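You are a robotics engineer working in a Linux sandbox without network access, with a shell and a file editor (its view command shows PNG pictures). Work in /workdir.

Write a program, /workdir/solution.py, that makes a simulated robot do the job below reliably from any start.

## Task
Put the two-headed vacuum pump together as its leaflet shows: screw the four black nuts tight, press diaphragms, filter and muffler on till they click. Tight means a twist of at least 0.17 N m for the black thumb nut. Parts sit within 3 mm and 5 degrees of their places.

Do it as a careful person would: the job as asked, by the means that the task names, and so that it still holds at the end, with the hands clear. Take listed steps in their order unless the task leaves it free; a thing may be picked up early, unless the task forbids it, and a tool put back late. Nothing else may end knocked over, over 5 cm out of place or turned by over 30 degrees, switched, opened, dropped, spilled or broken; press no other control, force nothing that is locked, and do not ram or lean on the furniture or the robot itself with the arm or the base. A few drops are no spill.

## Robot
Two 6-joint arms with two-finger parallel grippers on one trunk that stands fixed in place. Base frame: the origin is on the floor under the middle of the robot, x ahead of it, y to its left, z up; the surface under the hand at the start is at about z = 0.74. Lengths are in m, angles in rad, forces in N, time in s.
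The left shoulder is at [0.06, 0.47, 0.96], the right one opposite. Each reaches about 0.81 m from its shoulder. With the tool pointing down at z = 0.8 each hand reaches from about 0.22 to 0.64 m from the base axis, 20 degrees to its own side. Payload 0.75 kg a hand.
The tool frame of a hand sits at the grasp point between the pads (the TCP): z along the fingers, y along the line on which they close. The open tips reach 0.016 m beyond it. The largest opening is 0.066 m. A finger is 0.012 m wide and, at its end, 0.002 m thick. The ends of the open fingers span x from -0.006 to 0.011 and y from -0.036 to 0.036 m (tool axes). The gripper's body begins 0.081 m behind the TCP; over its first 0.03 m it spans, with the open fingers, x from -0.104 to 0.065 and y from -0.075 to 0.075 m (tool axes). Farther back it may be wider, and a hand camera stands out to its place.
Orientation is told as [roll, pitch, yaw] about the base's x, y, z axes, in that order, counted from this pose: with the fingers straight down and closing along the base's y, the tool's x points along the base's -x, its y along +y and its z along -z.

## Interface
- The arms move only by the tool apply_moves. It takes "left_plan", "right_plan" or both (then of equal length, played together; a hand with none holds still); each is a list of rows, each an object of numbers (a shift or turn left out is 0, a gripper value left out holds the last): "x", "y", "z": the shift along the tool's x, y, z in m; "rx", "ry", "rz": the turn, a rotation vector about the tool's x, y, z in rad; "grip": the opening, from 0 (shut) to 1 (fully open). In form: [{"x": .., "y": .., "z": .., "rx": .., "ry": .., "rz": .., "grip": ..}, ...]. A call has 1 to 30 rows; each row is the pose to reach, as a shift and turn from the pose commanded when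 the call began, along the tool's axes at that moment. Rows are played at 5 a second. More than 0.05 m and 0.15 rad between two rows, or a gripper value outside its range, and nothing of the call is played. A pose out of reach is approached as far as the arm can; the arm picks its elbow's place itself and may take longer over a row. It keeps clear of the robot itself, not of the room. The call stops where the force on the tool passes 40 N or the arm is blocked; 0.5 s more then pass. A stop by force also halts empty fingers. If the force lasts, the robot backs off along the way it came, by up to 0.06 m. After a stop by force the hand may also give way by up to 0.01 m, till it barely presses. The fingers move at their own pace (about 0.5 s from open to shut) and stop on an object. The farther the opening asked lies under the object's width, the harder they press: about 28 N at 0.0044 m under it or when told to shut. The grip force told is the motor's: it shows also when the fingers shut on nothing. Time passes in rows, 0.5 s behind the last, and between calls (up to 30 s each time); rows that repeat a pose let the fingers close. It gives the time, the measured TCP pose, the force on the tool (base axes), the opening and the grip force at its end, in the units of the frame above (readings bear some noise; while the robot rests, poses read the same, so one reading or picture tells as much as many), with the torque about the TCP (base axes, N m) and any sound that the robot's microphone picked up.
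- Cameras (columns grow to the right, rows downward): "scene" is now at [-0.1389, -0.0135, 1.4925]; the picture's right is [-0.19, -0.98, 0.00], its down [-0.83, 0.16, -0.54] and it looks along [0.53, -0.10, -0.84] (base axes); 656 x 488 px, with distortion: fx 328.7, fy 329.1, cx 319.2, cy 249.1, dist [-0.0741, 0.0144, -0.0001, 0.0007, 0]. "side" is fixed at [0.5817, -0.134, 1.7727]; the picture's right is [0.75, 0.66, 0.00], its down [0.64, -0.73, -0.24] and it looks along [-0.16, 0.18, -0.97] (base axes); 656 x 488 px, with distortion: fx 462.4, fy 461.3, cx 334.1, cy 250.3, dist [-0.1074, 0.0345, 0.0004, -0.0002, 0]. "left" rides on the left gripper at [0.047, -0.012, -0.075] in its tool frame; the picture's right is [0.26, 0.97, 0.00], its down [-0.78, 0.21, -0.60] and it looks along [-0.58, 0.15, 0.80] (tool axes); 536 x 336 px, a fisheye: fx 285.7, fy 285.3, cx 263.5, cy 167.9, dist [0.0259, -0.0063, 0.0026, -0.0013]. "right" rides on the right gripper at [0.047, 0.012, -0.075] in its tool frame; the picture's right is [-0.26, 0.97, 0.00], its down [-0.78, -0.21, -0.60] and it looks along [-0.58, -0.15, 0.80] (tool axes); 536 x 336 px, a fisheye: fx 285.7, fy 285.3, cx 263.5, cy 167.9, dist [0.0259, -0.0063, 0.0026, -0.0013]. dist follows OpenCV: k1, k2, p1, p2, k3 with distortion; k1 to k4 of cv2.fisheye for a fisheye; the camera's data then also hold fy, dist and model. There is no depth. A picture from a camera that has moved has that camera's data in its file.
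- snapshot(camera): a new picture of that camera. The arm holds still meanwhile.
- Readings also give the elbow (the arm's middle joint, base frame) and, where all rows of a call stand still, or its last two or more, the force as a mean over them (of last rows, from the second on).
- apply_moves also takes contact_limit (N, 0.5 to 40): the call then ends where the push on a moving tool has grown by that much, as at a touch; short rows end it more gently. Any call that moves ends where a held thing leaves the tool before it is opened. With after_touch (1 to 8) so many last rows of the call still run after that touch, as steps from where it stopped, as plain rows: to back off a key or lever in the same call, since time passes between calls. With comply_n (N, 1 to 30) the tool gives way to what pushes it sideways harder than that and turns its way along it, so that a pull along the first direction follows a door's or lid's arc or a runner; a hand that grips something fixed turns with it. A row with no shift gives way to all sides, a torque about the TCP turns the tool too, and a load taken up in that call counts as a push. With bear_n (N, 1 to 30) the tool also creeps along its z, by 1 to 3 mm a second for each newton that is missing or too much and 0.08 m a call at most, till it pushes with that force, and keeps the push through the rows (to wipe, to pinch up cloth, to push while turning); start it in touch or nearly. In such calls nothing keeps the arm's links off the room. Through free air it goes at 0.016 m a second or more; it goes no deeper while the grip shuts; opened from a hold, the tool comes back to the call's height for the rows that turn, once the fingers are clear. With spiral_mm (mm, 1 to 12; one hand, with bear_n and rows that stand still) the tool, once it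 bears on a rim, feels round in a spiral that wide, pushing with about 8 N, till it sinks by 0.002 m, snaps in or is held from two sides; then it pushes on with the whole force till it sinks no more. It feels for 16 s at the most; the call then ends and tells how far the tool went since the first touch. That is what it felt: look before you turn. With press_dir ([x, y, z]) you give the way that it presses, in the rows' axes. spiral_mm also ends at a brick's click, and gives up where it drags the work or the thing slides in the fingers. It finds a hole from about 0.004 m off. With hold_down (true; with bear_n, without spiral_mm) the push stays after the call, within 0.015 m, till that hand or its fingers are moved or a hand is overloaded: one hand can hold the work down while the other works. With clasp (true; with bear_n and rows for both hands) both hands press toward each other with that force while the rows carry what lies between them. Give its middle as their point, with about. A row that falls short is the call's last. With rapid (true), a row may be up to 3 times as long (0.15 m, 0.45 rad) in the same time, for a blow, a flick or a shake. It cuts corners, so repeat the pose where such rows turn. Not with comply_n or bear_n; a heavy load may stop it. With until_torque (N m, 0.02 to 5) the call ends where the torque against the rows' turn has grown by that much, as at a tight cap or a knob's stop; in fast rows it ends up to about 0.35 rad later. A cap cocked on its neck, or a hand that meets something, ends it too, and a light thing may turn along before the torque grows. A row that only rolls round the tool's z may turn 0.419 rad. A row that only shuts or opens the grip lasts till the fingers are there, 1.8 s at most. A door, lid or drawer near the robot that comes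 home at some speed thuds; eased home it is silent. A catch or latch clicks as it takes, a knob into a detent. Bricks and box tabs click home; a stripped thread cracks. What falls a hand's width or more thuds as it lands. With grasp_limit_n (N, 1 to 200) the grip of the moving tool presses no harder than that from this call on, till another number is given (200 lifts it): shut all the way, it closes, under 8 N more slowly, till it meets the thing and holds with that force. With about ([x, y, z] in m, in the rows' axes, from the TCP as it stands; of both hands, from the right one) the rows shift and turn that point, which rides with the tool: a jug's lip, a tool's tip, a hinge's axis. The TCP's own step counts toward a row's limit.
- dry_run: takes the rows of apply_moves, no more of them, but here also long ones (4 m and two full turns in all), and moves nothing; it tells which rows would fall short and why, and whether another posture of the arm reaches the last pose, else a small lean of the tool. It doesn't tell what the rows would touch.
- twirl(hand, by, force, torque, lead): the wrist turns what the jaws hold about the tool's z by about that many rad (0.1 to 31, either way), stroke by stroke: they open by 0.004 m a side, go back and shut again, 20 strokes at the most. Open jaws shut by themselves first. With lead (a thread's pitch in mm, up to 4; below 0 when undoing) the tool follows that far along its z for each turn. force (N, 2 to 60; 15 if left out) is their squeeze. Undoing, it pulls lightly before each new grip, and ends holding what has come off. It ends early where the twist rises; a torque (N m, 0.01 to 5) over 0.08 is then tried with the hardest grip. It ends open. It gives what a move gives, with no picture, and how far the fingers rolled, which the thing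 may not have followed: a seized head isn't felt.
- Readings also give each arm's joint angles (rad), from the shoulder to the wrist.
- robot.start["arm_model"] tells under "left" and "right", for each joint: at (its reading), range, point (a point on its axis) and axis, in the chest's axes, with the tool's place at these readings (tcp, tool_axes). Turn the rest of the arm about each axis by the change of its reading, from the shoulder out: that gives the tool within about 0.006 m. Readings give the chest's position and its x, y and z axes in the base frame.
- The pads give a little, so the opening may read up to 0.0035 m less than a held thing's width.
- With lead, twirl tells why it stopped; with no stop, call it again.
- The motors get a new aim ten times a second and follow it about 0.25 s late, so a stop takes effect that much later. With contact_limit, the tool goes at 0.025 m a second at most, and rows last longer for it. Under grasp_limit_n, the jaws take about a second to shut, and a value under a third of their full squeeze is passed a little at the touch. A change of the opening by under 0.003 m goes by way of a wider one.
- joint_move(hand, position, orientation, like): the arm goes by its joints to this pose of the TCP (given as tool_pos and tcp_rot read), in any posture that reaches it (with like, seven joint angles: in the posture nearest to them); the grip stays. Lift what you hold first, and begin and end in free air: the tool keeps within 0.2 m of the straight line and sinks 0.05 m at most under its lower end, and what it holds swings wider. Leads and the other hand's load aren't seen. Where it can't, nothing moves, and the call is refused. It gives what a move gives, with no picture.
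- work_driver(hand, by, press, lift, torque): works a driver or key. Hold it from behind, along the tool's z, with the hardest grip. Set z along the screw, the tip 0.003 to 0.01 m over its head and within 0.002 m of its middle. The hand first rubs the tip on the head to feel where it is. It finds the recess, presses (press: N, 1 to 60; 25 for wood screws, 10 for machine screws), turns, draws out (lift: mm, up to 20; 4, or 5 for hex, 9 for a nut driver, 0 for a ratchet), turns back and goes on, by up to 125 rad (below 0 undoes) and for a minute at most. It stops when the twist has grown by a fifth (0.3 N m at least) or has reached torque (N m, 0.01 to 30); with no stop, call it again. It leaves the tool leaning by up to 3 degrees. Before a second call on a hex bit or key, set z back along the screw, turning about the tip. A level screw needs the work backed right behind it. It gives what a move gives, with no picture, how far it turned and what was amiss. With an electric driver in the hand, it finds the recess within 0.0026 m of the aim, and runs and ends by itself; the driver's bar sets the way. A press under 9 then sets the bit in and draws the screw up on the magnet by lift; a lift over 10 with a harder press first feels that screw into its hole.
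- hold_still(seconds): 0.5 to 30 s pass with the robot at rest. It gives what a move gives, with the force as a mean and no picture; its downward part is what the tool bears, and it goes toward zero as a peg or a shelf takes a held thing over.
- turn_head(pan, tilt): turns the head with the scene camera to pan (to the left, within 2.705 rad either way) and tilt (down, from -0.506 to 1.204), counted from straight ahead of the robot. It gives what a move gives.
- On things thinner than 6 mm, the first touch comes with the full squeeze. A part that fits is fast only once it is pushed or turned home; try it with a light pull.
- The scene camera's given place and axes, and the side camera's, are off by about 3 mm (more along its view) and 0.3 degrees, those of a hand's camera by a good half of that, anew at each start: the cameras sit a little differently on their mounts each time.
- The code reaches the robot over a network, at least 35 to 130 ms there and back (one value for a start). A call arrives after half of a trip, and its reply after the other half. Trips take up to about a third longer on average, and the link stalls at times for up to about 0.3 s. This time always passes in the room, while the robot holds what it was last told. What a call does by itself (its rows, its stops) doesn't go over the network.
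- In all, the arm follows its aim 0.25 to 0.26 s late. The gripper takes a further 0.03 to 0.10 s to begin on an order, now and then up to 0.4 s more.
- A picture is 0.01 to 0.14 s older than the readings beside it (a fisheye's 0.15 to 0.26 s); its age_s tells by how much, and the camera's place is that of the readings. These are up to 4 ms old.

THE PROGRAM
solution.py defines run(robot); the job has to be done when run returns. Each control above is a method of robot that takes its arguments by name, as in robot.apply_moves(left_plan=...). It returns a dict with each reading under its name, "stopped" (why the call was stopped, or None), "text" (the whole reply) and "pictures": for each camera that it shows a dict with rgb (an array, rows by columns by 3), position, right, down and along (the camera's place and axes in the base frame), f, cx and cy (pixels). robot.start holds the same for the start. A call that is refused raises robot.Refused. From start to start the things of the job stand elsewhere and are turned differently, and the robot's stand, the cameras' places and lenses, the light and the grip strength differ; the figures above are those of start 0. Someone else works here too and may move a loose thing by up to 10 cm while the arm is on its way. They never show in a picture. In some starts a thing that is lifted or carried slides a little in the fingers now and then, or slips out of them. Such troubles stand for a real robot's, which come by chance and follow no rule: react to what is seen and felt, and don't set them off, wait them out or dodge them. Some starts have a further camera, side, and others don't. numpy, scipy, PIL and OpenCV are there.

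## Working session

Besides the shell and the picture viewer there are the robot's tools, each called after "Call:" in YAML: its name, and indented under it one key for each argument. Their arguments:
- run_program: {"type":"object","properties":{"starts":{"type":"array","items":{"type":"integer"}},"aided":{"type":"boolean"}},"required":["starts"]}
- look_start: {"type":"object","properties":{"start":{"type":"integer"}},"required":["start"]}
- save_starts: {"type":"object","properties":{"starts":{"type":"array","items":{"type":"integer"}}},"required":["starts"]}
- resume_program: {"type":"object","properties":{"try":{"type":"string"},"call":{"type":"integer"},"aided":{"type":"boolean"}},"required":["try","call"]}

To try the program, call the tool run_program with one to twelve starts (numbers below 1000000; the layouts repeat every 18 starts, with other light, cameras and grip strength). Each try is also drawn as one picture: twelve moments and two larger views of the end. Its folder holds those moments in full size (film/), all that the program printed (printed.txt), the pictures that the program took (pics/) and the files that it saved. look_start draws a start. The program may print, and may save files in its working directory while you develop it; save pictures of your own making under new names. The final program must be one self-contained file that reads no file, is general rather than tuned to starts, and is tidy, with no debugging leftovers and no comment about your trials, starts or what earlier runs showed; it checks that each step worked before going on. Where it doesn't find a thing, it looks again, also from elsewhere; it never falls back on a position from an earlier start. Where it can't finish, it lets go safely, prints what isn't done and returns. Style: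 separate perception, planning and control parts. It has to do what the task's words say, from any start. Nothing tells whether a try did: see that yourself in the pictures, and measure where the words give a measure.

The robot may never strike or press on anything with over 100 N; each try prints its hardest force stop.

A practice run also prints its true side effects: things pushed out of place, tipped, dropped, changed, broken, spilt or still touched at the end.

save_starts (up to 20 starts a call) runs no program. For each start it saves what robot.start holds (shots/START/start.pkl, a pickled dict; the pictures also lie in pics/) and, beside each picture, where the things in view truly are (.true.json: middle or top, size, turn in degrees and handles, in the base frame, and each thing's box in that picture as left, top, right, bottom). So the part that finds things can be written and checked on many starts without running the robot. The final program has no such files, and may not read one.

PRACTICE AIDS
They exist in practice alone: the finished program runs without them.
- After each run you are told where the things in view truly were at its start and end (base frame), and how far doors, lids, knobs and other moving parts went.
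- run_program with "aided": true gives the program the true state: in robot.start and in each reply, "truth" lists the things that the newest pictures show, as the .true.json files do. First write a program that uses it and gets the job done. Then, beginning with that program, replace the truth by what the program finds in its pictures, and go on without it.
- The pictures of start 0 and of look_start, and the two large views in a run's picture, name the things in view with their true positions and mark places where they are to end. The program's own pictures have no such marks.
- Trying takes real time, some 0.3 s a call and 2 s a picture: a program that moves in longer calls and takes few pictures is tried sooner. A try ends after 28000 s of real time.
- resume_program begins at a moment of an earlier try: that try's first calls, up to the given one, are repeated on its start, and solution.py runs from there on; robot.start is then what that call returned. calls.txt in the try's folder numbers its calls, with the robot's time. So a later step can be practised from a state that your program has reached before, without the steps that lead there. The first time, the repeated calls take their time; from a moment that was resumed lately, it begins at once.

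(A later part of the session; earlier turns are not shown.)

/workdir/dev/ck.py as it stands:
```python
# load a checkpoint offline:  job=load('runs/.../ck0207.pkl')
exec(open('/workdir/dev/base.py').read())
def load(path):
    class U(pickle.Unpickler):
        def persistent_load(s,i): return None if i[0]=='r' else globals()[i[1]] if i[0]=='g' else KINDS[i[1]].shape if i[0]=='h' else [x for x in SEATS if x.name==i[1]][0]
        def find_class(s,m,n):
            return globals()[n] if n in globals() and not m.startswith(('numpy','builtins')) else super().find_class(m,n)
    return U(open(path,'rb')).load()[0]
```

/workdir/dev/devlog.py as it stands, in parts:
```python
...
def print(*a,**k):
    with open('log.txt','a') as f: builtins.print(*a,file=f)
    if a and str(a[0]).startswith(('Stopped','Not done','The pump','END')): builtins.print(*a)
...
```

Call:
run_program:
  starts: [148,149,150,151,152,153,154,155,156,157,158,159]

```text
start 148: the program ran to its end; ended at 1398 s after 794 calls; force stops 0; side effects: none; picture: runs/043_start148/film.png
truly, at the start (base frame, m): valve plate middle [0.57, 0.174, 0.745], turned -106.0 degrees; blue pump head middle [0.543, -0.277, 0.752], turned -73.0 degrees; valve plate middle [0.56, -0.182, 0.745], turned -88.0 degrees; red pump head middle [0.438, 0.229, 0.752], turned -86.0 degrees; link pipe middle [0.418, -0.015, 0.753], turned -69.0 degrees; pump diaphragm middle [0.669, 0.166, 0.747], turned -85.0 degrees; black thumb nut middle [0.347, 0.034, 0.747], turned -73.0 degrees; black thumb nut middle [0.467, 0.116, 0.747], turned -69.0 degrees; pump diaphragm middle [0.659, -0.142, 0.747], turned -96.0 degrees; black thumb nut middle [0.436, -0.118, 0.747], turned -87.0 degrees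; black thumb nut middle [0.377, -0.131, 0.747], turned -116.0 degrees; inlet filter middle [0.639, -0.253, 0.76], turned -68.0 degrees; exhaust muffler middle [0.681, 0.259, 0.755], turned -81.0 degrees; pump drive middle [0.54, -0.025, 0.79], turned -90.0 degrees
truly, at the end (base frame, m): valve plate middle [0.539, 0.044, 0.811], turned -90.0 degrees; blue pump head middle [0.541, 0.044, 0.828], turned -90.0 degrees; valve plate middle [0.538, -0.095, 0.811], turned -90.0 degrees; red pump head middle [0.537, -0.096, 0.828], turned -90.0 degrees; link pipe middle [0.539, -0.026, 0.841], turned -92.0 degrees; pump diaphragm middle [0.54, 0.045, 0.808], turned -132.0 degrees; black thumb nut middle [0.5, 0.045, 0.835], turned -91.0 degrees; black thumb nut middle [0.58, 0.044, 0.835], turned -53.0 degrees; pump diaphragm middle [0.538, -0.095, 0.808], turned -68.0 degrees; black thumb nut middle [0.578, -0.096, 0.835], turned -150.0 degrees; black thumb nut middle [0.498, -0.095, 0.835], turned -173.0 degrees; inlet filter middle [0.541, 0.06, 0.851], turned -73.0 degrees; exhaust muffler middle [0.537, -0.112, 0.847], turned -135.0 degrees; ejector silencer middle [0.43, -0.575, 0.754], turned -90.0 degrees; cup stem middle [0.56, -0.445, 0.769], turned 90.0 degrees; cup stem middle [0.56, -0.485, 0.769], turned 90.0 degrees
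The pump is put together.

start 149: the program ran to its end; ended at 1508 s after 832 calls; force stops 0; side effects: none; picture: runs/043_start149/film.png
truly, at the start (base frame, m): valve plate middle [0.536, 0.14, 0.745], turned -85.0 degrees; blue pump head middle [0.433, -0.279, 0.752], turned -80.0 degrees; valve plate middle [0.527, -0.176, 0.745], turned -92.0 degrees; red pump head middle [0.535, 0.225, 0.752], turned -102.0 degrees; link pipe middle [0.421, -0.04, 0.753], turned -99.0 degrees; pump diaphragm middle [0.628, 0.142, 0.747], turned -87.0 degrees; black thumb nut middle [0.372, 0.086, 0.747], turned -59.0 degrees; black thumb nut middle [0.43, 0.108, 0.747], turned -87.0 degrees; pump diaphragm middle [0.578, -0.282, 0.747], turned -107.0 degrees; black thumb nut middle [0.347, -0.022, 0.747], turned -112.0 degrees; black thumb nut middle [0.372, -0.153, 0.747], turned -111.0 degrees; inlet filter middle [0.549, -0.344, 0.76], turned -87.0 degrees; exhaust muffler middle [0.668, 0.213, 0.755], turned -89.0 degrees; pump drive middle [0.54, -0.025, 0.79], turned -90.0 degrees
truly, at the end (base frame, m): valve plate middle [0.537, 0.046, 0.811], turned -89.0 degrees; blue pump head middle [0.537, 0.045, 0.828], turned -88.0 degrees; valve plate middle [0.541, -0.093, 0.811], turned -88.0 degrees; red pump head middle [0.54, -0.094, 0.828], turned -87.0 degrees; link pipe middle [0.538, -0.024, 0.841], turned -89.0 degrees; pump diaphragm middle [0.538, 0.046, 0.808], turned -126.0 degrees; black thumb nut middle [0.498, 0.045, 0.835], turned -98.0 degrees; black thumb nut middle [0.578, 0.047, 0.835], turned -163.0 degrees; pump diaphragm middle [0.541, -0.094, 0.808], turned -93.0 degrees; black thumb nut middle [0.501,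 -0.095, 0.835], turned -168.0 degrees; black thumb nut middle [0.581, -0.093, 0.835], turned -107.0 degrees; inlet filter middle [0.536, 0.061, 0.851], turned -21.0 degrees; exhaust muffler middle [0.541, -0.11, 0.847], turned -106.0 degrees; ejector silencer middle [0.43, -0.575, 0.754], turned -90.0 degrees; cup stem middle [0.56, -0.445, 0.769], turned 90.0 degrees; cup stem middle [0.56, -0.485, 0.769], turned 90.0 degrees
right valve plate: the valve plate is no longer where it was; trying again.
The pump is put together.

start 150: the program ran to its end; ended at 1389 s after 783 calls; force stops 0; side effects: none; picture: runs/043_start150/film.png
truly, at the start (base frame, m): valve plate middle [0.561, 0.147, 0.745], turned -93.0 degrees; blue pump head middle [0.494, -0.297, 0.752], turned -113.0 degrees; valve plate middle [0.581, -0.201, 0.745], turned -90.0 degrees; red pump head middle [0.511, 0.236, 0.752], turned -106.0 degrees; link pipe middle [0.431, -0.011, 0.753], turned -87.0 degrees; pump diaphragm middle [0.607, 0.218, 0.747], turned -90.0 degrees; black thumb nut middle [0.381, 0.047, 0.747], turned -78.0 degrees; black thumb nut middle [0.366, 0.115, 0.747], turned -63.0 degrees; pump diaphragm middle [0.668, -0.195, 0.747], turned -90.0 degrees; black thumb nut middle [0.378, -0.032, 0.747], turned -110.0 degrees; black thumb nut middle [0.368, -0.106, 0.747], turned -96.0 degrees; inlet filter middle [0.608, -0.278, 0.76], turned -99.0 degrees; exhaust muffler middle [0.669, 0.203, 0.755], turned -59.0 degrees; pump drive middle [0.54, -0.025, 0.79], turned -90.0 degrees
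truly, at the end (base frame, m): valve plate middle [0.539, 0.044, 0.811], turned -90.0 degrees; blue pump head middle [0.539, 0.044, 0.828], turned -90.0 degrees; valve plate middle [0.538, -0.096, 0.811], turned -90.0 degrees; red pump head middle [0.538, -0.096, 0.828], turned -90.0 degrees; link pipe middle [0.538, -0.027, 0.841], turned -90.0 degrees; pump diaphragm middle [0.54, 0.044, 0.808], turned -86.0 degrees; black thumb nut middle [0.5, 0.045, 0.835], turned -125.0 degrees; black thumb nut middle [0.58, 0.044, 0.835], turned -135.0 degrees; pump diaphragm middle [0.539, -0.096, 0.808], turned -45.0 degrees; black thumb nut middle [0.499, -0.095, 0.835], turned -163.0 degrees; black thumb nut middle [0.579, -0.096, 0.835], turned 173.0 degrees; inlet filter middle [0.539, 0.06, 0.851], turned -104.0 degrees; exhaust muffler middle [0.538, -0.112, 0.847], turned -126.0 degrees; ejector silencer middle [0.43, -0.575, 0.754], turned -90.0 degrees; cup stem middle [0.56, -0.445, 0.769], turned 90.0 degrees; cup stem middle [0.56, -0.485, 0.769], turned 90.0 degrees
inlet filter: the inlet filter is no longer where it was; trying again.
The pump is put together.

start 151: the program ran to its end; ended at 1407 s after 780 calls; force stops 0; side effects: none; picture: runs/043_start151/film.png
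truly, at the start (base frame, m): valve plate middle [0.537, 0.142, 0.745], turned -103.0 degrees; blue pump head middle [0.55, -0.31, 0.752], turned -84.0 degrees; valve plate middle [0.559, -0.2, 0.745], turned -107.0 degrees; red pump head middle [0.559, 0.242, 0.752], turned -97.0 degrees; link pipe middle [0.403, -0.024, 0.753], turned -114.0 degrees; pump diaphragm middle [0.665, 0.137, 0.747], turned -82.0 degrees; black thumb nut middle [0.393, 0.113, 0.747], turned -75.0 degrees; black thumb nut middle [0.446, 0.192, 0.747], turned -85.0 degrees; pump diaphragm middle [0.669, -0.218, 0.747], turned -84.0 degrees; black thumb nut middle [0.375, -0.139, 0.747], turned -102.0 degrees; black thumb nut middle [0.409, -0.217, 0.747], turned -86.0 degrees; inlet filter middle [0.757, -0.264, 0.76], turned -91.0 degrees; exhaust muffler middle [0.69, 0.221, 0.755], turned -78.0 degrees; pump drive middle [0.54, -0.025, 0.79], turned -90.0 degrees
truly, at the end (base frame, m): valve plate middle [0.54, 0.044, 0.811], turned -90.0 degrees; blue pump head middle [0.541, 0.044, 0.828], turned -90.0 degrees; valve plate middle [0.539, -0.094, 0.811], turned -90.0 degrees; red pump head middle [0.537, -0.095, 0.828], turned -90.0 degrees; link pipe middle [0.539, -0.026, 0.841], turned -91.0 degrees; pump diaphragm middle [0.54, 0.045, 0.808], turned -124.0 degrees; black thumb nut middle [0.5, 0.045, 0.835], turned -96.0 degrees; black thumb nut middle [0.58, 0.045, 0.835], turned -70.0 degrees; pump diaphragm middle [0.538, -0.095, 0.808], turned -104.0 degrees; black thumb nut middle [0.498, -0.095, 0.835], turned -160.0 degrees; black thumb nut middle [0.578, -0.095, 0.835], turned -171.0 degrees; inlet filter middle [0.541, 0.06, 0.851], turned 27.0 degrees; exhaust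 muffler middle [0.538, -0.111, 0.847], turned -98.0 degrees; ejector silencer middle [0.43, -0.575, 0.754], turned -90.0 degrees; cup stem middle [0.56, -0.445, 0.769], turned 90.0 degrees; cup stem middle [0.56, -0.485, 0.769], turned 90.0 degrees
The pump is put together.

start 152: the program ran to its end; ended at 1395 s after 753 calls; force stops 0; side effects: none; picture: runs/043_start152/film.png
truly, at the start (base frame, m): valve plate middle [0.538, 0.134, 0.745], turned -82.0 degrees; blue pump head middle [0.535, -0.285, 0.752], turned -61.0 degrees; valve plate middle [0.556, -0.192, 0.745], turned -89.0 degrees; red pump head middle [0.563, 0.238, 0.752], turned -88.0 degrees; link pipe middle [0.391, -0.061, 0.753], turned -92.0 degrees; pump diaphragm middle [0.633, 0.1, 0.747], turned -93.0 degrees; black thumb nut middle [0.365, 0.061, 0.747], turned -73.0 degrees; black thumb nut middle [0.433, 0.162, 0.747], turned -113.0 degrees; pump diaphragm middle [0.663, -0.191, 0.747], turned -92.0 degrees; black thumb nut middle [0.349, -0.068, 0.747], turned -105.0 degrees; black thumb nut middle [0.412, -0.219, 0.747], turned -58.0 degrees; inlet filter middle [0.639, -0.272, 0.76], turned -106.0 degrees; exhaust muffler middle [0.675, 0.237, 0.755], turned -110.0 degrees; pump drive middle [0.54, -0.025, 0.79], turned -90.0 degrees
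truly, at the end (base frame, m): valve plate middle [0.537, 0.045, 0.811], turned -90.0 degrees; blue pump head middle [0.537, 0.044, 0.828], turned -90.0 degrees; valve plate middle [0.538, -0.095, 0.811], turned -89.0 degrees; red pump head middle [0.538, -0.095, 0.828], turned -89.0 degrees; link pipe middle [0.537, -0.025, 0.841], turned -90.0 degrees; pump diaphragm middle [0.538, 0.045, 0.808], turned -126.0 degrees; black thumb nut middle [0.498, 0.045, 0.835], turned -156.0 degrees; black thumb nut middle [0.578, 0.046, 0.835], turned 162.0 degrees; pump diaphragm middle [0.539, -0.095, 0.808], turned -110.0 degrees; black thumb nut middle [0.499, -0.095, 0.835], turned -177.0 degrees; black thumb nut middle [0.579, -0.094, 0.835], turned -37.0 degrees; inlet filter middle [0.537, 0.06, 0.851], turned -34.0 degrees; exhaust muffler middle [0.538, -0.111, 0.847], turned -179.0 degrees; ejector silencer middle [0.43, -0.575, 0.754], turned -90.0 degrees; cup stem middle [0.56, -0.445, 0.769], turned 90.0 degrees; cup stem middle [0.56, -0.485, 0.769], turned 90.0 degrees
The pump is put together.

start 153: the program ran to its end; ended at 1358 s after 755 calls; force stops 0; side effects: none; picture: runs/043_start153/film.png
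truly, at the start (base frame, m): valve plate middle [0.55, 0.146, 0.745], turned -85.0 degrees; blue pump head middle [0.52, -0.281, 0.752], turned -89.0 degrees; valve plate middle [0.522, -0.196, 0.745], turned -78.0 degrees; red pump head middle [0.46, 0.23, 0.752], turned -86.0 degrees; link pipe middle [0.394, -0.023, 0.753], turned -69.0 degrees; pump diaphragm middle [0.646, 0.119, 0.747], turned -116.0 degrees; black thumb nut middle [0.437, 0.089, 0.747], turned -89.0 degrees; black thumb nut middle [0.351, 0.084, 0.747], turned -104.0 degrees; pump diaphragm middle [0.649, -0.104, 0.747], turned -76.0 degrees; black thumb nut middle [0.417, -0.122, 0.747], turned -86.0 degrees; black thumb nut middle [0.408, -0.197, 0.747], turned -86.0 degrees; inlet filter middle [0.63, -0.18, 0.76], turned -75.0 degrees; exhaust muffler middle [0.684, 0.234, 0.755], turned -110.0 degrees; pump drive middle [0.54, -0.025, 0.79], turned -90.0 degrees
truly, at the end (base frame, m): valve plate middle [0.54, 0.044, 0.811], turned -90.0 degrees; blue pump head middle [0.541, 0.043, 0.828], turned -90.0 degrees; valve plate middle [0.538, -0.095, 0.811], turned -90.0 degrees; red pump head middle [0.538, -0.096, 0.828], turned -89.0 degrees; link pipe middle [0.539, -0.026, 0.841], turned -91.0 degrees; pump diaphragm middle [0.54, 0.044, 0.808], turned -156.0 degrees; black thumb nut middle [0.58, 0.044, 0.835], turned -154.0 degrees; black thumb nut middle [0.5, 0.045, 0.835], turned -149.0 degrees; pump diaphragm middle [0.539, -0.096, 0.808], turned -67.0 degrees; black thumb nut middle [0.499, -0.095, 0.835], turned -134.0 degrees; black thumb nut middle [0.579, -0.096, 0.835], turned -71.0 degrees; inlet filter middle [0.541, 0.059, 0.851], turned -98.0 degrees; exhaust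 muffler middle [0.538, -0.112, 0.847], turned 169.0 degrees; ejector silencer middle [0.43, -0.575, 0.754], turned -90.0 degrees; cup stem middle [0.56, -0.445, 0.769], turned 90.0 degrees; cup stem middle [0.56, -0.485, 0.769], turned 90.0 degrees
The pump is put together.

start 154: the program ran to its end; ended at 1401 s after 798 calls; force stops 1, the hardest at 40 N; side effects: none; picture: runs/043_start154/film.png
truly, at the start (base frame, m): valve plate middle [0.55, 0.144, 0.745], turned -88.0 degrees; blue pump head middle [0.58, -0.322, 0.752], turned -121.0 degrees; valve plate middle [0.525, -0.192, 0.745], turned -87.0 degrees; red pump head middle [0.531, 0.235, 0.752], turned -79.0 degrees; link pipe middle [0.434, -0.031, 0.753], turned -68.0 degrees; pump diaphragm middle [0.655, 0.157, 0.747], turned -98.0 degrees; black thumb nut middle [0.377, 0.088, 0.747], turned -95.0 degrees; black thumb nut middle [0.308, 0.01, 0.747], turned -52.0 degrees; pump diaphragm middle [0.648, -0.097, 0.747], turned -96.0 degrees; black thumb nut middle [0.364, -0.028, 0.747], turned -112.0 degrees; black thumb nut middle [0.411, -0.232, 0.747], turned -106.0 degrees; inlet filter middle [0.735, -0.266, 0.76], turned -95.0 degrees; exhaust muffler middle [0.632, 0.268, 0.755], turned -82.0 degrees; pump drive middle [0.54, -0.025, 0.79], turned -90.0 degrees
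truly, at the end (base frame, m): valve plate middle [0.539, 0.045, 0.811], turned -91.0 degrees; blue pump head middle [0.539, 0.043, 0.828], turned -91.0 degrees; valve plate middle [0.537, -0.096, 0.811], turned -91.0 degrees; red pump head middle [0.536, -0.096, 0.828], turned -90.0 degrees; link pipe middle [0.537, -0.026, 0.841], turned 89.0 degrees; pump diaphragm middle [0.54, 0.044, 0.808], turned -144.0 degrees; black thumb nut middle [0.58, 0.043, 0.835], turned -72.0 degrees; black thumb nut middle [0.497, -0.095, 0.835], turned -106.0 degrees; pump diaphragm middle [0.537, -0.096, 0.808], turned -70.0 degrees; black thumb nut middle [0.5, 0.045, 0.835], turned -135.0 degrees; black thumb nut middle [0.577, -0.097, 0.835], turned -79.0 degrees; inlet filter middle [0.539, 0.059, 0.851], turned -51.0 degrees; exhaust muffler middle [0.536, -0.112, 0.847], turned -140.0 degrees; ejector silencer middle [0.43, -0.575, 0.754], turned -90.0 degrees; cup stem middle [0.56, -0.445, 0.769], turned 90.0 degrees; cup stem middle [0.56, -0.485, 0.769], turned 90.0 degrees
The pump is put together.

start 155: the program ran to its end; ended at 1406 s after 800 calls; force stops 0; side effects: none; picture: runs/043_start155/film.png
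truly, at the start (base frame, m): valve plate middle [0.529, 0.131, 0.745], turned -95.0 degrees; blue pump head middle [0.573, -0.281, 0.752], turned -103.0 degrees; valve plate middle [0.568, -0.178, 0.745], turned -89.0 degrees; red pump head middle [0.564, 0.236, 0.752], turned -103.0 degrees; link pipe middle [0.413, -0.01, 0.753], turned -104.0 degrees; pump diaphragm middle [0.665, 0.102, 0.747], turned -83.0 degrees; black thumb nut middle [0.429, 0.092, 0.747], turned -88.0 degrees; black thumb nut middle [0.41, 0.182, 0.747], turned -81.0 degrees; pump diaphragm middle [0.668, -0.164, 0.747], turned -104.0 degrees; black thumb nut middle [0.359, -0.107, 0.747], turned -88.0 degrees; black thumb nut middle [0.442, -0.154, 0.747], turned -91.0 degrees; inlet filter middle [0.693, -0.308, 0.76], turned -98.0 degrees; exhaust muffler middle [0.719, 0.231, 0.755], turned -83.0 degrees; pump drive middle [0.54, -0.025, 0.79], turned -90.0 degrees
truly, at the end (base frame, m): valve plate middle [0.54, 0.044, 0.811], turned -90.0 degrees; blue pump head middle [0.539, 0.044, 0.828], turned -90.0 degrees; valve plate middle [0.538, -0.095, 0.811], turned -90.0 degrees; red pump head middle [0.538, -0.095, 0.828], turned -89.0 degrees; link pipe middle [0.538, -0.026, 0.841], turned -91.0 degrees; pump diaphragm middle [0.539, 0.045, 0.808], turned -120.0 degrees; black thumb nut middle [0.499, 0.045, 0.835], turned -123.0 degrees; black thumb nut middle [0.579, 0.045, 0.835], turned -52.0 degrees; pump diaphragm middle [0.539, -0.095, 0.808], turned -63.0 degrees; black thumb nut middle [0.499, -0.095, 0.835], turned 168.0 degrees; black thumb nut middle [0.579, -0.095, 0.835], turned -160.0 degrees; inlet filter middle [0.539, 0.06, 0.851], turned -99.0 degrees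; exhaust muffler middle [0.538, -0.111, 0.847], turned -175.0 degrees; ejector silencer middle [0.43, -0.575, 0.754], turned -90.0 degrees; cup stem middle [0.56, -0.445, 0.769], turned 90.0 degrees; cup stem middle [0.56, -0.485, 0.769], turned 90.0 degrees
truly, parts that move: light switch rocker turns from -7 (shut) to 7 (open) degrees: 7 at the start, 7 to 7 on the way, 7 at the end
blue head: the blue pump head is no longer where it was; trying again.
The pump is put together.

start 156: the program ran to its end; ended at 1465 s after 802 calls; force stops 0; side effects: none; picture: runs/043_start156/film.png
truly, at the start (base frame, m): valve plate middle [0.542, 0.154, 0.745], turned -100.0 degrees; blue pump head middle [0.507, -0.283, 0.752], turned -98.0 degrees; valve plate middle [0.519, -0.2, 0.745], turned -86.0 degrees; red pump head middle [0.569, 0.243, 0.752], turned -81.0 degrees; link pipe middle [0.443, -0.04, 0.753], turned -88.0 degrees; pump diaphragm middle [0.64, 0.161, 0.747], turned -94.0 degrees; black thumb nut middle [0.341, -0.016, 0.747], turned -115.0 degrees; black thumb nut middle [0.439, 0.068, 0.747], turned -93.0 degrees; pump diaphragm middle [0.67, -0.189, 0.747], turned -82.0 degrees; black thumb nut middle [0.395, -0.126, 0.747], turned -60.0 degrees; black thumb nut middle [0.306, -0.064, 0.747], turned -64.0 degrees; inlet filter middle [0.606, -0.307, 0.76], turned -122.0 degrees; exhaust muffler middle [0.664, 0.254, 0.755], turned -76.0 degrees; pump drive middle [0.54, -0.025, 0.79], turned -90.0 degrees
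truly, at the end (base frame, m): valve plate middle [0.542, 0.043, 0.811], turned -88.0 degrees; blue pump head middle [0.542, 0.043, 0.828], turned -88.0 degrees; valve plate middle [0.544, -0.096, 0.811], turned -89.0 degrees; red pump head middle [0.544, -0.096, 0.828], turned -88.0 degrees; link pipe middle [0.543, -0.027, 0.842], turned -89.0 degrees; pump diaphragm middle [0.541, 0.044, 0.808], turned -134.0 degrees; black thumb nut middle [0.501, 0.043, 0.835], turned 172.0 degrees; black thumb nut middle [0.581, 0.045, 0.835], turned -162.0 degrees; pump diaphragm middle [0.545, -0.096, 0.808], turned -36.0 degrees; black thumb nut middle [0.585, -0.095, 0.835], turned -143.0 degrees; black thumb nut middle [0.505, -0.097, 0.835], turned 176.0 degrees; inlet filter middle [0.541, 0.059, 0.851], turned -49.0 degrees; exhaust muffler middle [0.544, -0.112, 0.847], turned -131.0 degrees; ejector silencer middle [0.43, -0.575, 0.754], turned -90.0 degrees; cup stem middle [0.56, -0.445, 0.769], turned 90.0 degrees; cup stem middle [0.56, -0.485, 0.769], turned 90.0 degrees
The pump is put together.

start 157: the program ran to its end; ended at 1453 s after 813 calls; force stops 3, the hardest at 40 N; side effects: none; picture: runs/043_start157/film.png
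truly, at the start (base frame, m): valve plate middle [0.531, 0.133, 0.745], turned -88.0 degrees; blue pump head middle [0.543, -0.291, 0.752], turned -120.0 degrees; valve plate middle [0.552, -0.193, 0.745], turned -83.0 degrees; red pump head middle [0.575, 0.224, 0.752], turned -102.0 degrees; link pipe middle [0.442, -0.018, 0.753], turned -75.0 degrees; pump diaphragm middle [0.642, 0.139, 0.747], turned -74.0 degrees; black thumb nut middle [0.339, -0.028, 0.747], turned -80.0 degrees; black thumb nut middle [0.326, 0.066, 0.747], turned -106.0 degrees; pump diaphragm middle [0.633, -0.103, 0.747], turned -92.0 degrees; black thumb nut middle [0.384, -0.145, 0.747], turned -105.0 degrees; black thumb nut middle [0.362, -0.084, 0.747], turned -84.0 degrees; inlet filter middle [0.662, -0.223, 0.76], turned -86.0 degrees; exhaust muffler middle [0.695, 0.259, 0.755], turned -93.0 degrees; pump drive middle [0.54, -0.025, 0.79], turned -90.0 degrees
truly, at the end (base frame, m): valve plate middle [0.526, 0.051, 0.811], turned -89.0 degrees; blue pump head middle [0.527, 0.05, 0.828], turned -89.0 degrees; valve plate middle [0.529, -0.088, 0.811], turned -89.0 degrees; red pump head middle [0.527, -0.09, 0.828], turned -88.0 degrees; link pipe middle [0.527, -0.02, 0.841], turned -90.0 degrees; pump diaphragm middle [0.526, 0.051, 0.808], turned -113.0 degrees; black thumb nut middle [0.486, 0.05, 0.835], turned -103.0 degrees; black thumb nut middle [0.566, 0.051, 0.835], turned -109.0 degrees; pump diaphragm middle [0.528, -0.089, 0.808], turned -163.0 degrees; black thumb nut middle [0.568, -0.089, 0.835], turned -101.0 degrees; black thumb nut middle [0.488, -0.09, 0.835], turned -160.0 degrees; inlet filter middle [0.526, 0.066, 0.851], turned -30.0 degrees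; exhaust muffler middle [0.528, -0.106, 0.847], turned -114.0 degrees; ejector silencer middle [0.43, -0.575, 0.754], turned -90.0 degrees; cup stem middle [0.56, -0.445, 0.769], turned 90.0 degrees; cup stem middle [0.56, -0.485, 0.769], turned 90.0 degrees
The pump is put together.

start 158: the program ran to its end; ended at 1509 s after 818 calls; force stops 0; side effects: none; picture: runs/043_start158/film.png
truly, at the start (base frame, m): valve plate middle [0.545, 0.137, 0.745], turned -82.0 degrees; blue pump head middle [0.464, -0.285, 0.752], turned -68.0 degrees; valve plate middle [0.526, -0.19, 0.745], turned -82.0 degrees; red pump head middle [0.465, 0.248, 0.752], turned -95.0 degrees; link pipe middle [0.443, -0.035, 0.753], turned -92.0 degrees; pump diaphragm middle [0.655, 0.1, 0.747], turned -62.0 degrees; black thumb nut middle [0.371, 0.022, 0.747], turned -116.0 degrees; black thumb nut middle [0.447, 0.135, 0.747], turned -100.0 degrees; pump diaphragm middle [0.636, -0.13, 0.747], turned -97.0 degrees; black thumb nut middle [0.369, -0.091, 0.747], turned -107.0 degrees; black thumb nut middle [0.422, -0.187, 0.747], turned -54.0 degrees; inlet filter middle [0.698, -0.297, 0.76], turned -86.0 degrees; exhaust muffler middle [0.677, 0.186, 0.755], turned -93.0 degrees; pump drive middle [0.54, -0.025, 0.79], turned -90.0 degrees
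truly, at the end (base frame, m): valve plate middle [0.539, 0.043, 0.811], turned -90.0 degrees; blue pump head middle [0.539, 0.044, 0.828], turned -89.0 degrees; valve plate middle [0.538, -0.096, 0.811], turned -90.0 degrees; red pump head middle [0.538, -0.096, 0.828], turned -89.0 degrees; link pipe middle [0.538, -0.026, 0.841], turned -91.0 degrees; pump diaphragm middle [0.54, 0.044, 0.808], turned -98.0 degrees; black thumb nut middle [0.5, 0.044, 0.835], turned -138.0 degrees; black thumb nut middle [0.58, 0.044, 0.835], turned -91.0 degrees; pump diaphragm middle [0.539, -0.096, 0.808], turned -87.0 degrees; black thumb nut middle [0.499, -0.096, 0.835], turned -160.0 degrees; black thumb nut middle [0.579, -0.096, 0.835], turned -48.0 degrees; inlet filter middle [0.538, 0.06, 0.851], turned -88.0 degrees; exhaust muffler middle [0.538, -0.112, 0.847], turned -156.0 degrees; ejector silencer middle [0.43, -0.575, 0.754], turned -90.0 degrees; cup stem middle [0.56, -0.445, 0.769], turned 90.0 degrees; cup stem middle [0.56, -0.485, 0.769], turned 90.0 degrees
blue head: the blue pump head is no longer where it was; trying again.
The pump is put together.

start 159: the program ran to its end; ended at 1366 s after 771 calls; force stops 0; side effects: none; picture: runs/043_start159/film.png
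truly, at the start (base frame, m): valve plate middle [0.566, 0.152, 0.745], turned -93.0 degrees; blue pump head middle [0.557, -0.31, 0.752], turned -83.0 degrees; valve plate middle [0.548, -0.2, 0.745], turned -112.0 degrees; red pump head middle [0.573, 0.244, 0.752], turned -80.0 degrees; link pipe middle [0.415, -0.017, 0.753], turned -82.0 degrees; pump diaphragm middle [0.665, 0.139, 0.747], turned -86.0 degrees; black thumb nut middle [0.391, 0.09, 0.747], turned -120.0 degrees; black thumb nut middle [0.346, 0.108, 0.747], turned -94.0 degrees; pump diaphragm middle [0.661, -0.162, 0.747], turned -112.0 degrees; black thumb nut middle [0.4, -0.112, 0.747], turned -118.0 degrees; black thumb nut middle [0.46, -0.236, 0.747], turned -72.0 degrees; inlet filter middle [0.641, -0.325, 0.76], turned -93.0 degrees; exhaust muffler middle [0.682, 0.251, 0.755], turned -113.0 degrees; pump drive middle [0.54, -0.025, 0.79], turned -90.0 degrees
truly, at the end (base frame, m): valve plate middle [0.538, 0.046, 0.811], turned -89.0 degrees; blue pump head middle [0.538, 0.046, 0.828], turned -89.0 degrees; valve plate middle [0.539, -0.094, 0.811], turned -90.0 degrees; red pump head middle [0.538, -0.094, 0.828], turned -89.0 degrees; link pipe middle [0.538, -0.024, 0.841], turned -90.0 degrees; pump diaphragm middle [0.539, 0.046, 0.808], turned -127.0 degrees; black thumb nut middle [0.579, 0.045, 0.835], turned -126.0 degrees; black thumb nut middle [0.499, 0.046, 0.835], turned -118.0 degrees; pump diaphragm middle [0.539, -0.094, 0.808], turned -67.0 degrees; black thumb nut middle [0.499, -0.094, 0.835], turned 135.0 degrees; black thumb nut middle [0.579, -0.095, 0.835], turned -145.0 degrees; inlet filter middle [0.538, 0.062, 0.851], turned -99.0 degrees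; exhaust muffler middle [0.538, -0.11, 0.847], turned 167.0 degrees; ejector silencer middle [0.43, -0.575, 0.754], turned -90.0 degrees; cup stem middle [0.56, -0.445, 0.769], turned 90.0 degrees; cup stem middle [0.56, -0.485, 0.769], turned 90.0 degrees
The pump is put together.
```

```bash
cd /workdir; cp solution.py solution_safe043.py; rm -rf src_run043; cp -r src src_run043
grep -H -E "slipped out|slid down|fell off" runs/0{26,27,28,29,3?,40,41,43}_start*/{log,printed}.txt 2>/dev/null | cut -c1-150 | sort -u
```

```text
runs/026_start40/log.txt:right valve plate: the valve plate slipped out of the fingers; trying again.
runs/031_start60/log.txt:far right nut: the far right nut fell off; trying again.
runs/031_start63/log.txt:blue head: the blue pump head slipped out of the fingers; trying again.
runs/037_start82/log.txt:left valve plate: the valve plate slipped out of the fingers; trying again.
runs/037_start82/log.txt:right valve plate: the valve plate slipped out of the fingers; trying again.
runs/039_start105/log.txt:left valve plate: the valve plate slipped out of the fingers; trying again.
runs/039_start107/log.txt:right valve plate: the valve plate slipped out of the fingers; trying again.
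runs/040_start121/log.txt:blue head: the blue pump head slipped out of the fingers; trying again.
runs/041_start127/log.txt:blue head: the blue pump head slipped out of the fingers; trying again.
runs/041_start129/log.txt:red head: the red pump head has slid down in the fingers; trying again.
runs/041_start133/log.txt:right valve plate: the valve plate slipped out of the fingers; trying again.
```

```bash
cd /workdir; for r in 026_start40 031_start63 037_start82 039_start105 039_start107 040_start121 041_start127 041_start129 041_start133; do echo "== $r"; grep -B5 -E "slipped out|slid down" runs/$r/log.txt | grep -E "CHECK|call|grip \[|slip|slid" | cut -c1-210; done
```

```text
== 026_start40
== CHECKPOINT 103 t146.4 cpu18 wall173 right valve plate: valve plate from [ 402. -219.] R cost 3 tilt 16 hold 0 to [541. -93. 806.]
right valve plate: the valve plate slipped out of the fingers; trying again.
== 031_start63
 look v0218 t334.4 r B0.75 jump [0. 0. 0. 0. 0. 0.] head291:0.9 | grip [ 5.4 -0.2 19. ] at [ -21.4 -256.8   13.8    0.1    0.1    1.3] 
   ! call 220 t=339.1 stopped in row 15 (right hand): the held thing left the tool; the commanded pose is now the measured one ['stopped in row 15 (right hand): the held thing left the tool; the commanded pose 
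blue head: the blue pump head slipped out of the fingers; trying again.
== 037_start82
 look v0111 t161.4 r B0.72 jump [ 0.1 -0.2 -0.4  0.1  0.1  0. ] driv48:0.7 plat298:0.9 | grip [ 5.6 -0.1 17.6] at [ -16.  -172.2   13.3   -0.     0.1    0.5] TRUE [ -16. -169.   13.] yaw 0 tilt 0 h10
   ! call 112 t=164.2 stopped in row 5 (right hand): the held thing left the tool; the commanded pose is now the measured one ['stopped in row 5 (right hand): the held thing left the tool; the commanded pose is
right valve plate: the valve plate slipped out of the fingers; trying again.
   ! call 161 t=220.1 stopped in row 4 (left hand): the held thing left the tool; the commanded pose is now the measured one ['stopped in row 4 (left hand): the held thing left the tool; the commanded pose is n
left valve plate: the valve plate slipped out of the fingers; trying again.
== 039_start105
 look v0112 t154.2 l B0.64 jump [ 0.   0.1 -0.1 -0.1 -0.   0. ] driv41:0.5 plat310:1.0 | grip [ 7.1  0.2 18.9] at [ 25.5 177.9  14.9  -0.3   0.7 176.8] TRUE [ 26. 175.  14.] yaw -3 tilt 0 h11
   ! call 113 t=157.2 stopped in row 5 (left hand): the held thing left the tool; the commanded pose is now the measured one ['stopped in row 5 (left hand): the held thing left the tool; the commanded pose is n
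left valve plate: the valve plate slipped out of the fingers; trying again.
== 039_start107
   ! call 89 t=151.9 stopped in row 4 (right hand): the held thing left the tool; the commanded pose is now the measured one ['stopped in row 4 (right hand): the held thing left the tool; the commanded pose is 
right valve plate: the valve plate slipped out of the fingers; trying again.
== 040_start121
 look v0313 t475.1 r B0.85 jump [-0.1 -0.2 -0.1  0.  -0.  -0.1] head262:0.8 | grip [27.5 -1.8 24.2] at [   5.9 -274.1   13.1   -0.    -0.1  -30.5] 
   ! call 314 t=477.9 None ['heard: thud']
   ! call 315 t=478.9 stopped in row 3 (right hand): the held thing left the tool; the commanded pose is now the measured one ['stopped in row 3 (right hand): the held thing left the tool; the commanded pose is
blue head: the blue pump head slipped out of the fingers; trying again.
== 041_start127
 look v0230 t314.7 l B0.75 jump [-0.1 -0.1 -0.   0.  -0.  -0. ] head291:0.9 | grip [ 6.1  0.3 18.6] at [-220.8   25.1   10.3    0.4    0.2   50.8] TRUE [-220.   25.   10.] yaw 51 tilt 0 h26
   ! call 232 t=320.5 stopped in row 10 (left hand): the held thing left the tool; the commanded pose is now the measured one ['stopped in row 10 (left hand): the held thing left the tool; the commanded pose is
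blue head: the blue pump head slipped out of the fingers; trying again.
== 041_start129
red head: the red pump head has slid down in the fingers; trying again.
== 041_start133
 look v0091 t129.2 r B0.72 jump [-0.3 -0.1 -0.1  0.   0.   0. ] plat299:1.0 | grip [ 5.9 -0.3 18.6] at [  17.5 -177.5   13.9   -0.     0.1  162.8] TRUE [  19. -176.   14.] yaw -17 tilt 0 h10
   ! call 92 t=131.9 stopped in row 5 (right hand): the held thing left the tool; the commanded pose is now the measured one ['stopped in row 5 (right hand): the held thing left the tool; the commanded pose is 
right valve plate: the valve plate slipped out of the fingers; trying again.
```

```bash
cd /workdir; cat dev/sim.py dev/t16.py; cat dev/t11.py; ls dev
```

```text
# offline: play the planner's carries on a bench made from the truth
exec(open('/workdir/dev/ck.py').read())
def bench_of(n):
    s=start_of(n); b=Bench(); seen=[]
    for t in truth_of(n):
        if t['name'] in KINDS and not any(k==t['name'] and np.hypot(*(np.subtract(c,t['centre'])[:2]))<.01 for k,c in seen):
            seen.append((t['name'],t['centre'])); p=true_pose(t); p.p[2]=TABLE; b.items.append(Item(KINDS[t['name']],p))
    b.drive=[i for i in b.items if i.kind is DRIVE][0]; b.origin=b.drive.pose
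    b.on_mat=lambda P:((P[...,0]>.243)&(P[...,0]<.78)&(np.abs(P[...,1]+.025)<.36)).all(-1)
    return b,[ArmModel(s,'left'),ArmModel(s,'right')]
def play(b,models,seats):
    story=[]
    for seat in seats:
        place=b.drive.pose(seat.pose.p*[1,3,1])
        for _ in range(8):
            parts=sorted(b.loose([seat.kind]),key=lambda i:np.linalg.norm(i.place.p-place))
            if not parts: break
            plan=next(filter(None,(plan_fetch(b,i,seat,models) for i in parts)),None)
            if plan is None: return story+['FAIL '+seat.name]
            tag=f"{plan.item.kind.name.split()[-1][:4]}{'LR'[plan.model is models[1]]}{plan.cost:.0f}"
            if isinstance(plan,Raking):
                plan.part.pose=plan.part.pose.shifted(plan.pull-.017*unit(plan.pull)); story.append(f'RAKE-{tag}{(plan.part.pose.p[:2]*1e3).round()}')
            elif plan.item is b.drive: b.drive.pose=plan.goal; story.append(f'SHIFT{((plan.goal.p-b.origin.p)[:2]*1e3).round()}')
            elif plan.is_relay: plan.item.pose=plan.goal; story.append('relay-'+tag)
            else: plan.item.pose=plan.goal; plan.item.attach(b.drive,FITTED); story.append(tag); break
        else: return story+['LOOP '+seat.name]
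    return story
def free(b,item):
    return leeway(item.place(hull_points(item.shape,8)),np.zeros(3),b.others(item))>2*MM
# offline: a diaphragm moved to behind the drive
exec(open('/workdir/dev/sim.py').read())
from multiprocessing import Pool
def case(a):
    n,k=a; rng=np.random.default_rng(n*100+k); b,models=bench_of(n); t0=time.time()
    ds=sorted(b.loose([DIAPHRAGM]),key=lambda i:-i.place.p[1])
    if len(ds)<2: return a,'two not known',[]
    it=ds[k%2]; p0=it.pose
    for _ in range(200):
        h=rng.uniform(0,2*np.pi); it.pose=p0.shifted(rng.uniform(.07,.1)*np.array([np.cos(h),np.sin(h),0]))
        if free(b,it) and it.pose.p[0]<.69 and abs(it.pose.p[1]-b.drive.pose.p[1])<.075 and it.pose.p[0]>.58: break
    else: return a,'no place',[]
    where=(it.pose.p[:2]*1e3).round()
    return a,where,play(b,models,SEATS[:2])+[f'{time.time()-t0:.0f}s']
if __name__=='__main__':
    with Pool(int(os.environ.get('NP',2))) as P:
        for r in P.imap(case,[(n,k) for k in range(int(sys.argv[1]),int(sys.argv[2])) for n in range(18)]): print(r[0],r[1],*r[2],flush=True)
# offline: whole job's plans and routes for each layout
exec(open('/workdir/dev/sim.py').read())
from multiprocessing import Pool
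def route(b,m,a,c,opening,load):
    calls=[0]; P=m.passage
    def counted(*x): calls[0]+=1; calls.append(P(*x)); return calls[-1]
    m.passage=counted; way=plan_route(m,a,c,opening,load,b.others(load)); del m.passage
    bad='' if calls[-1] else '!UNSOLVED'
    if calls[0]>=(15 if load else 12): bad+='!TOP'
    for p,q in ((a,way[0]),(way[1],c)):
        for s in np.linspace(0,1,5):
            r=m.solve(p.moved(s*p.step_to(q)))
            if r is None or r[4]<.25: bad+='!LEG'; break
    return f'{calls[0]}{bad}'
def job(n):
    b,models=bench_of(n); story=[]; t0=time.time(); at={}
    for seat in SEATS:
        place=b.drive.pose(seat.pose.p*[1,3,1])
        for _ in range(8):
            parts=sorted(b.loose([seat.kind]),key=lambda i:np.linalg.norm(i.place.p-place))
            if not parts: story.append('none'); break
            plan=next(filter(None,(plan_fetch(b,i,seat,models) for i in parts)),None)
            if plan is None: return n,story+['FAIL '+seat.name]
            m,it=plan.model,plan.item; home=Pose([0.3,np.sign(m.shoulder[1])*0.34,TABLE+0.26],TOOL_DOWN)
            r1=route(b,m,at.get(m,home),backed_off(it.place@plan.grip,.04),plan.hold.opening,None); r2=''
            if it is not b.drive:
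                keep=it.pose; src=(it.place@plan.grip).shifted(.015*UP); it.parent=Body(src); it.pose=plan.grip.inv
                r2=route(b,m,src,plan.goal.shifted((.015 if plan.is_relay else seat.mouth+HOVER)*UP)@plan.grip,plan.hold.width,it); it.parent=None; it.pose=keep
            at={m:backed_off(plan.goal@plan.grip,.04)}
            tag=f"{it.kind.name.split()[-1][:3]}{'LR'[m is models[1]]}{plan.cost:.0f}"+(f'({r1},{r2})' if '!' in r1+r2 or VERB else '')
            if isinstance(plan,Raking):
                plan.part.pose=plan.part.pose.shifted(plan.pull-.017*unit(plan.pull)); story.append(f'RAKE-{tag}{(plan.part.pose.p[:2]*1e3).round()}')
            elif it is b.drive: b.drive.pose=plan.goal; story.append(f'SHIFT{((plan.goal.p-b.origin.p)[:2]*1e3).round()}')
            elif plan.is_relay: it.pose=plan.goal; story.append('r-'+tag)
            else:
                it.pose=plan.goal; it.attach(b.drive,FITTED)
                if plan.cost>9 or '(' in tag: story.append(tag)
                break
        else: return n,story+['LOOP '+seat.name]
    return n,story+[f'{time.time()-t0:.0f}s']
VERB=0
if __name__=='__main__':
    with Pool(2) as P:
        for n,s in P.imap(job,[int(a) for a in sys.argv[1:]] or range(18)): print(n,*s,flush=True)
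P.json
__pycache__
an1.py
an2.py
an3.py
base.py
build.py
calib.py
calib2.py
ck.py
col.py
crop.py
crops.py
det.py
det2.py
det3.py
devlog.py
ed.py
errm.py
fing.py
fits.pkl
hand0.py
lay.py
leaf.py
lib.py
lines.pkl
lines2.pkl
m1.py
m2.py
m3.py
m4.py
m5.py
models.py
out
plan0.py
plan1.py
plan2.py
plan3.py
plan4.py
pnp0.py
sheet.py
sim.py
summ.sh
t1.py
t10.py
t11.py
t12.py
t13.py
t14.py
t15.py
t16.py
t17.py
t18.py
t19.py
t2.py
t20.py
t3.py
t4.py
t5.py
t6.py
t7.py
t8.py
t9.py
t_seek.py
tools.py
x1.py
x2.py
x3.py
x4.py
x5.py
x6.py
x7.py
x8.py
x9.py
x_drop.py
x_fall.py
x_hand.py
x_none.py
x_nut.py
x_rake.py
x_reach.py
x_skip.py
x_two.py
zoom.py
```

```bash
cd /workdir; python3 - <<'E'
import glob,re,numpy as np
for f in sorted(glob.glob('runs/0[234]*_start*/log.txt')):
    L=open(f).read().split('\n')
    for i,l in enumerate(L):
        if 'is no longer where it was' in l and 'drive' not in l:
            pre=[x for x in L[:i] if x.startswith('== CHECK') and ' from ' in x]
            post=[x for x in L[i:] if x.startswith('== CHECK') and ' from ' in x]
            if not pre: continue
            m=re.search(r': (.*) from \[(.*?)\] (.)',pre[-1]); name=m[1]; a=np.array(m[2].split(),float)
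            bs=[np.array(re.search(r'from \[(.*?)\]',x)[1].split(),float) for x in post[:4] if name+' from' in x]
            b=min(bs,key=lambda b:np.linalg.norm(b-a)) if bs else None
            print(f[5:17],len(pre),name,m[3],a,b,None if b is None else (b-a,round(np.linalg.norm(b-a))))
E
```

```text
026_start38/ 5 valve plate L [563. 128.] [579. 126.] (array([16., -2.]), 16)
026_start40/ 1 pump diaphragm L [668. 167.] [626. 256.] (array([-42.,  89.]), 98)
026_start41/ 1 pump diaphragm L [623. 135.] [653.  64.] (array([ 30., -71.]), 77)
026_start50/ 1 pump diaphragm L [656. 107.] [ 637. -123.] (array([ -19., -230.]), 231)
031_start54/ 16 link pipe R [370.  -0.] [370.  -2.] (array([ 0., -2.]), 2)
031_start66/ 3 valve plate R [ 526. -201.] [ 611. -172.] (array([85., 29.]), 90)
031_start70/ 5 valve plate L [568. 147.] [611. 120.] (array([ 43., -27.]), 51)
031_start71/ 1 pump diaphragm L [667. 100.] [648. 120.] (array([-19.,  20.]), 28)
037_start78/ 5 red pump head L [513. 238.] [450. 258.] (array([-63.,  20.]), 66)
038_start57/ 9 blue pump head L [359. -12.] [362. -15.] (array([ 3., -3.]), 4)
038_start57/ 10 blue pump head L [362. -15.] [363. -15.] (array([1., 0.]), 1)
038_start57/ 11 blue pump head L [363. -15.] [363. -14.] (array([0., 1.]), 1)
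038_start57/ 12 blue pump head L [363. -14.] [363. -14.] (array([0., 0.]), 0)
038_start57/ 13 blue pump head L [363. -14.] [363. -14.] (array([0., 0.]), 0)
038_start57/ 14 blue pump head L [363. -14.] [363. -14.] (array([0., 0.]), 0)
038_start57/ 15 blue pump head L [363. -14.] [363. -14.] (array([0., 0.]), 0)
038_start57/ 16 blue pump head L [363. -14.] [363. -14.] (array([0., 0.]), 0)
038_start57/ 17 blue pump head L [363. -14.] [363. -14.] (array([0., 0.]), 0)
038_start57/ 18 blue pump head L [363. -14.] [363. -14.] (array([0., 0.]), 0)
038_start57/ 19 blue pump head L [363. -14.] None None
038_start60/ 17 exhaust muffler R [371.  -2.] [328.  74.] (array([-43.,  76.]), 87)
038_start77/ 19 inlet filter R [ 555. -343.] [ 513. -316.] (array([-42.,  27.]), 50)
039_start101 3 valve plate R [ 563. -173.] [ 646. -166.] (array([83.,  7.]), 83)
039_start103 3 pump diaphragm R [ 634. -104.] None None
039_start104 1 pump diaphragm L [654. 106.] [628. 163.] (array([-26.,  57.]), 63)
039_start108 1 pump diaphragm L [668. 148.] [662. -91.] (array([  -6., -239.]), 239)
039_start109 1 pump diaphragm L [672. 106.] [665.  97.] (array([-7., -9.]), 11)
039_start109 2 pump diaphragm L [665.  97.] [620.  60.] (array([-45., -37.]), 58)
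040_start112 10 blue pump head L [345. -60.] [341. -60.] (array([-4.,  0.]), 4)
040_start112 12 blue pump head L [341. -60.] [342. -58.] (array([1., 2.]), 2)
040_start112 13 blue pump head L [346. -65.] [342. -58.] (array([-4.,  7.]), 8)
040_start112 15 blue pump head L [342. -58.] [354. -75.] (array([ 12., -17.]), 21)
040_start114 2 pump diaphragm R [ 674. -194.] [ 691. -235.] (array([ 17., -41.]), 44)
040_start117 10 black thumb nut L [341.  84.] [402.  95.] (array([61., 11.]), 62)
040_start120 1 pump diaphragm L [652. 157.] [678.  66.] (array([ 26., -91.]), 95)
040_start121 3 pump diaphragm R [ 628. -103.] [ 664. -132.] (array([ 36., -29.]), 46)
040_start122 14 link pipe R [449. -40.] [460.  22.] (array([11., 62.]), 63)
041_start126 15 link pipe R [443. -14.] [381. -44.] (array([-62., -30.]), 69)
041_start127 10 blue pump head R [396. -42.] [396. -42.] (array([0., 0.]), 0)
041_start127 11 blue pump head R [396. -42.] [396. -42.] (array([0., 0.]), 0)
041_start127 12 blue pump head R [396. -42.] [396. -42.] (array([0., 0.]), 0)
041_start127 13 blue pump head R [396. -42.] [396. -42.] (array([0., 0.]), 0)
041_start127 14 blue pump head R [396. -43.] [396. -42.] (array([0., 1.]), 1)
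041_start127 15 blue pump head R [396. -42.] [397. -40.] (array([1., 2.]), 2)
041_start127 16 blue pump head R [397. -40.] [397. -40.] (array([0., 0.]), 0)
041_start127 17 blue pump head L [397. -40.] [397. -40.] (array([0., 0.]), 0)
041_start127 18 blue pump head R [397. -40.] [397. -40.] (array([0., 0.]), 0)
041_start127 19 blue pump head R [397. -40.] None None
041_start130 2 pump diaphragm R [ 666. -145.] [ 665. -147.] (array([-1., -2.]), 2)
041_start133 10 blue pump head L [325.  41.] [289. 127.] (array([-36.,  86.]), 93)
042_start137 2 pump diaphragm R [ 662. -155.] [ 654. -155.] (array([-8.,  0.]), 8)
042_start143 1 pump diaphragm L [673. 104.] None None
```

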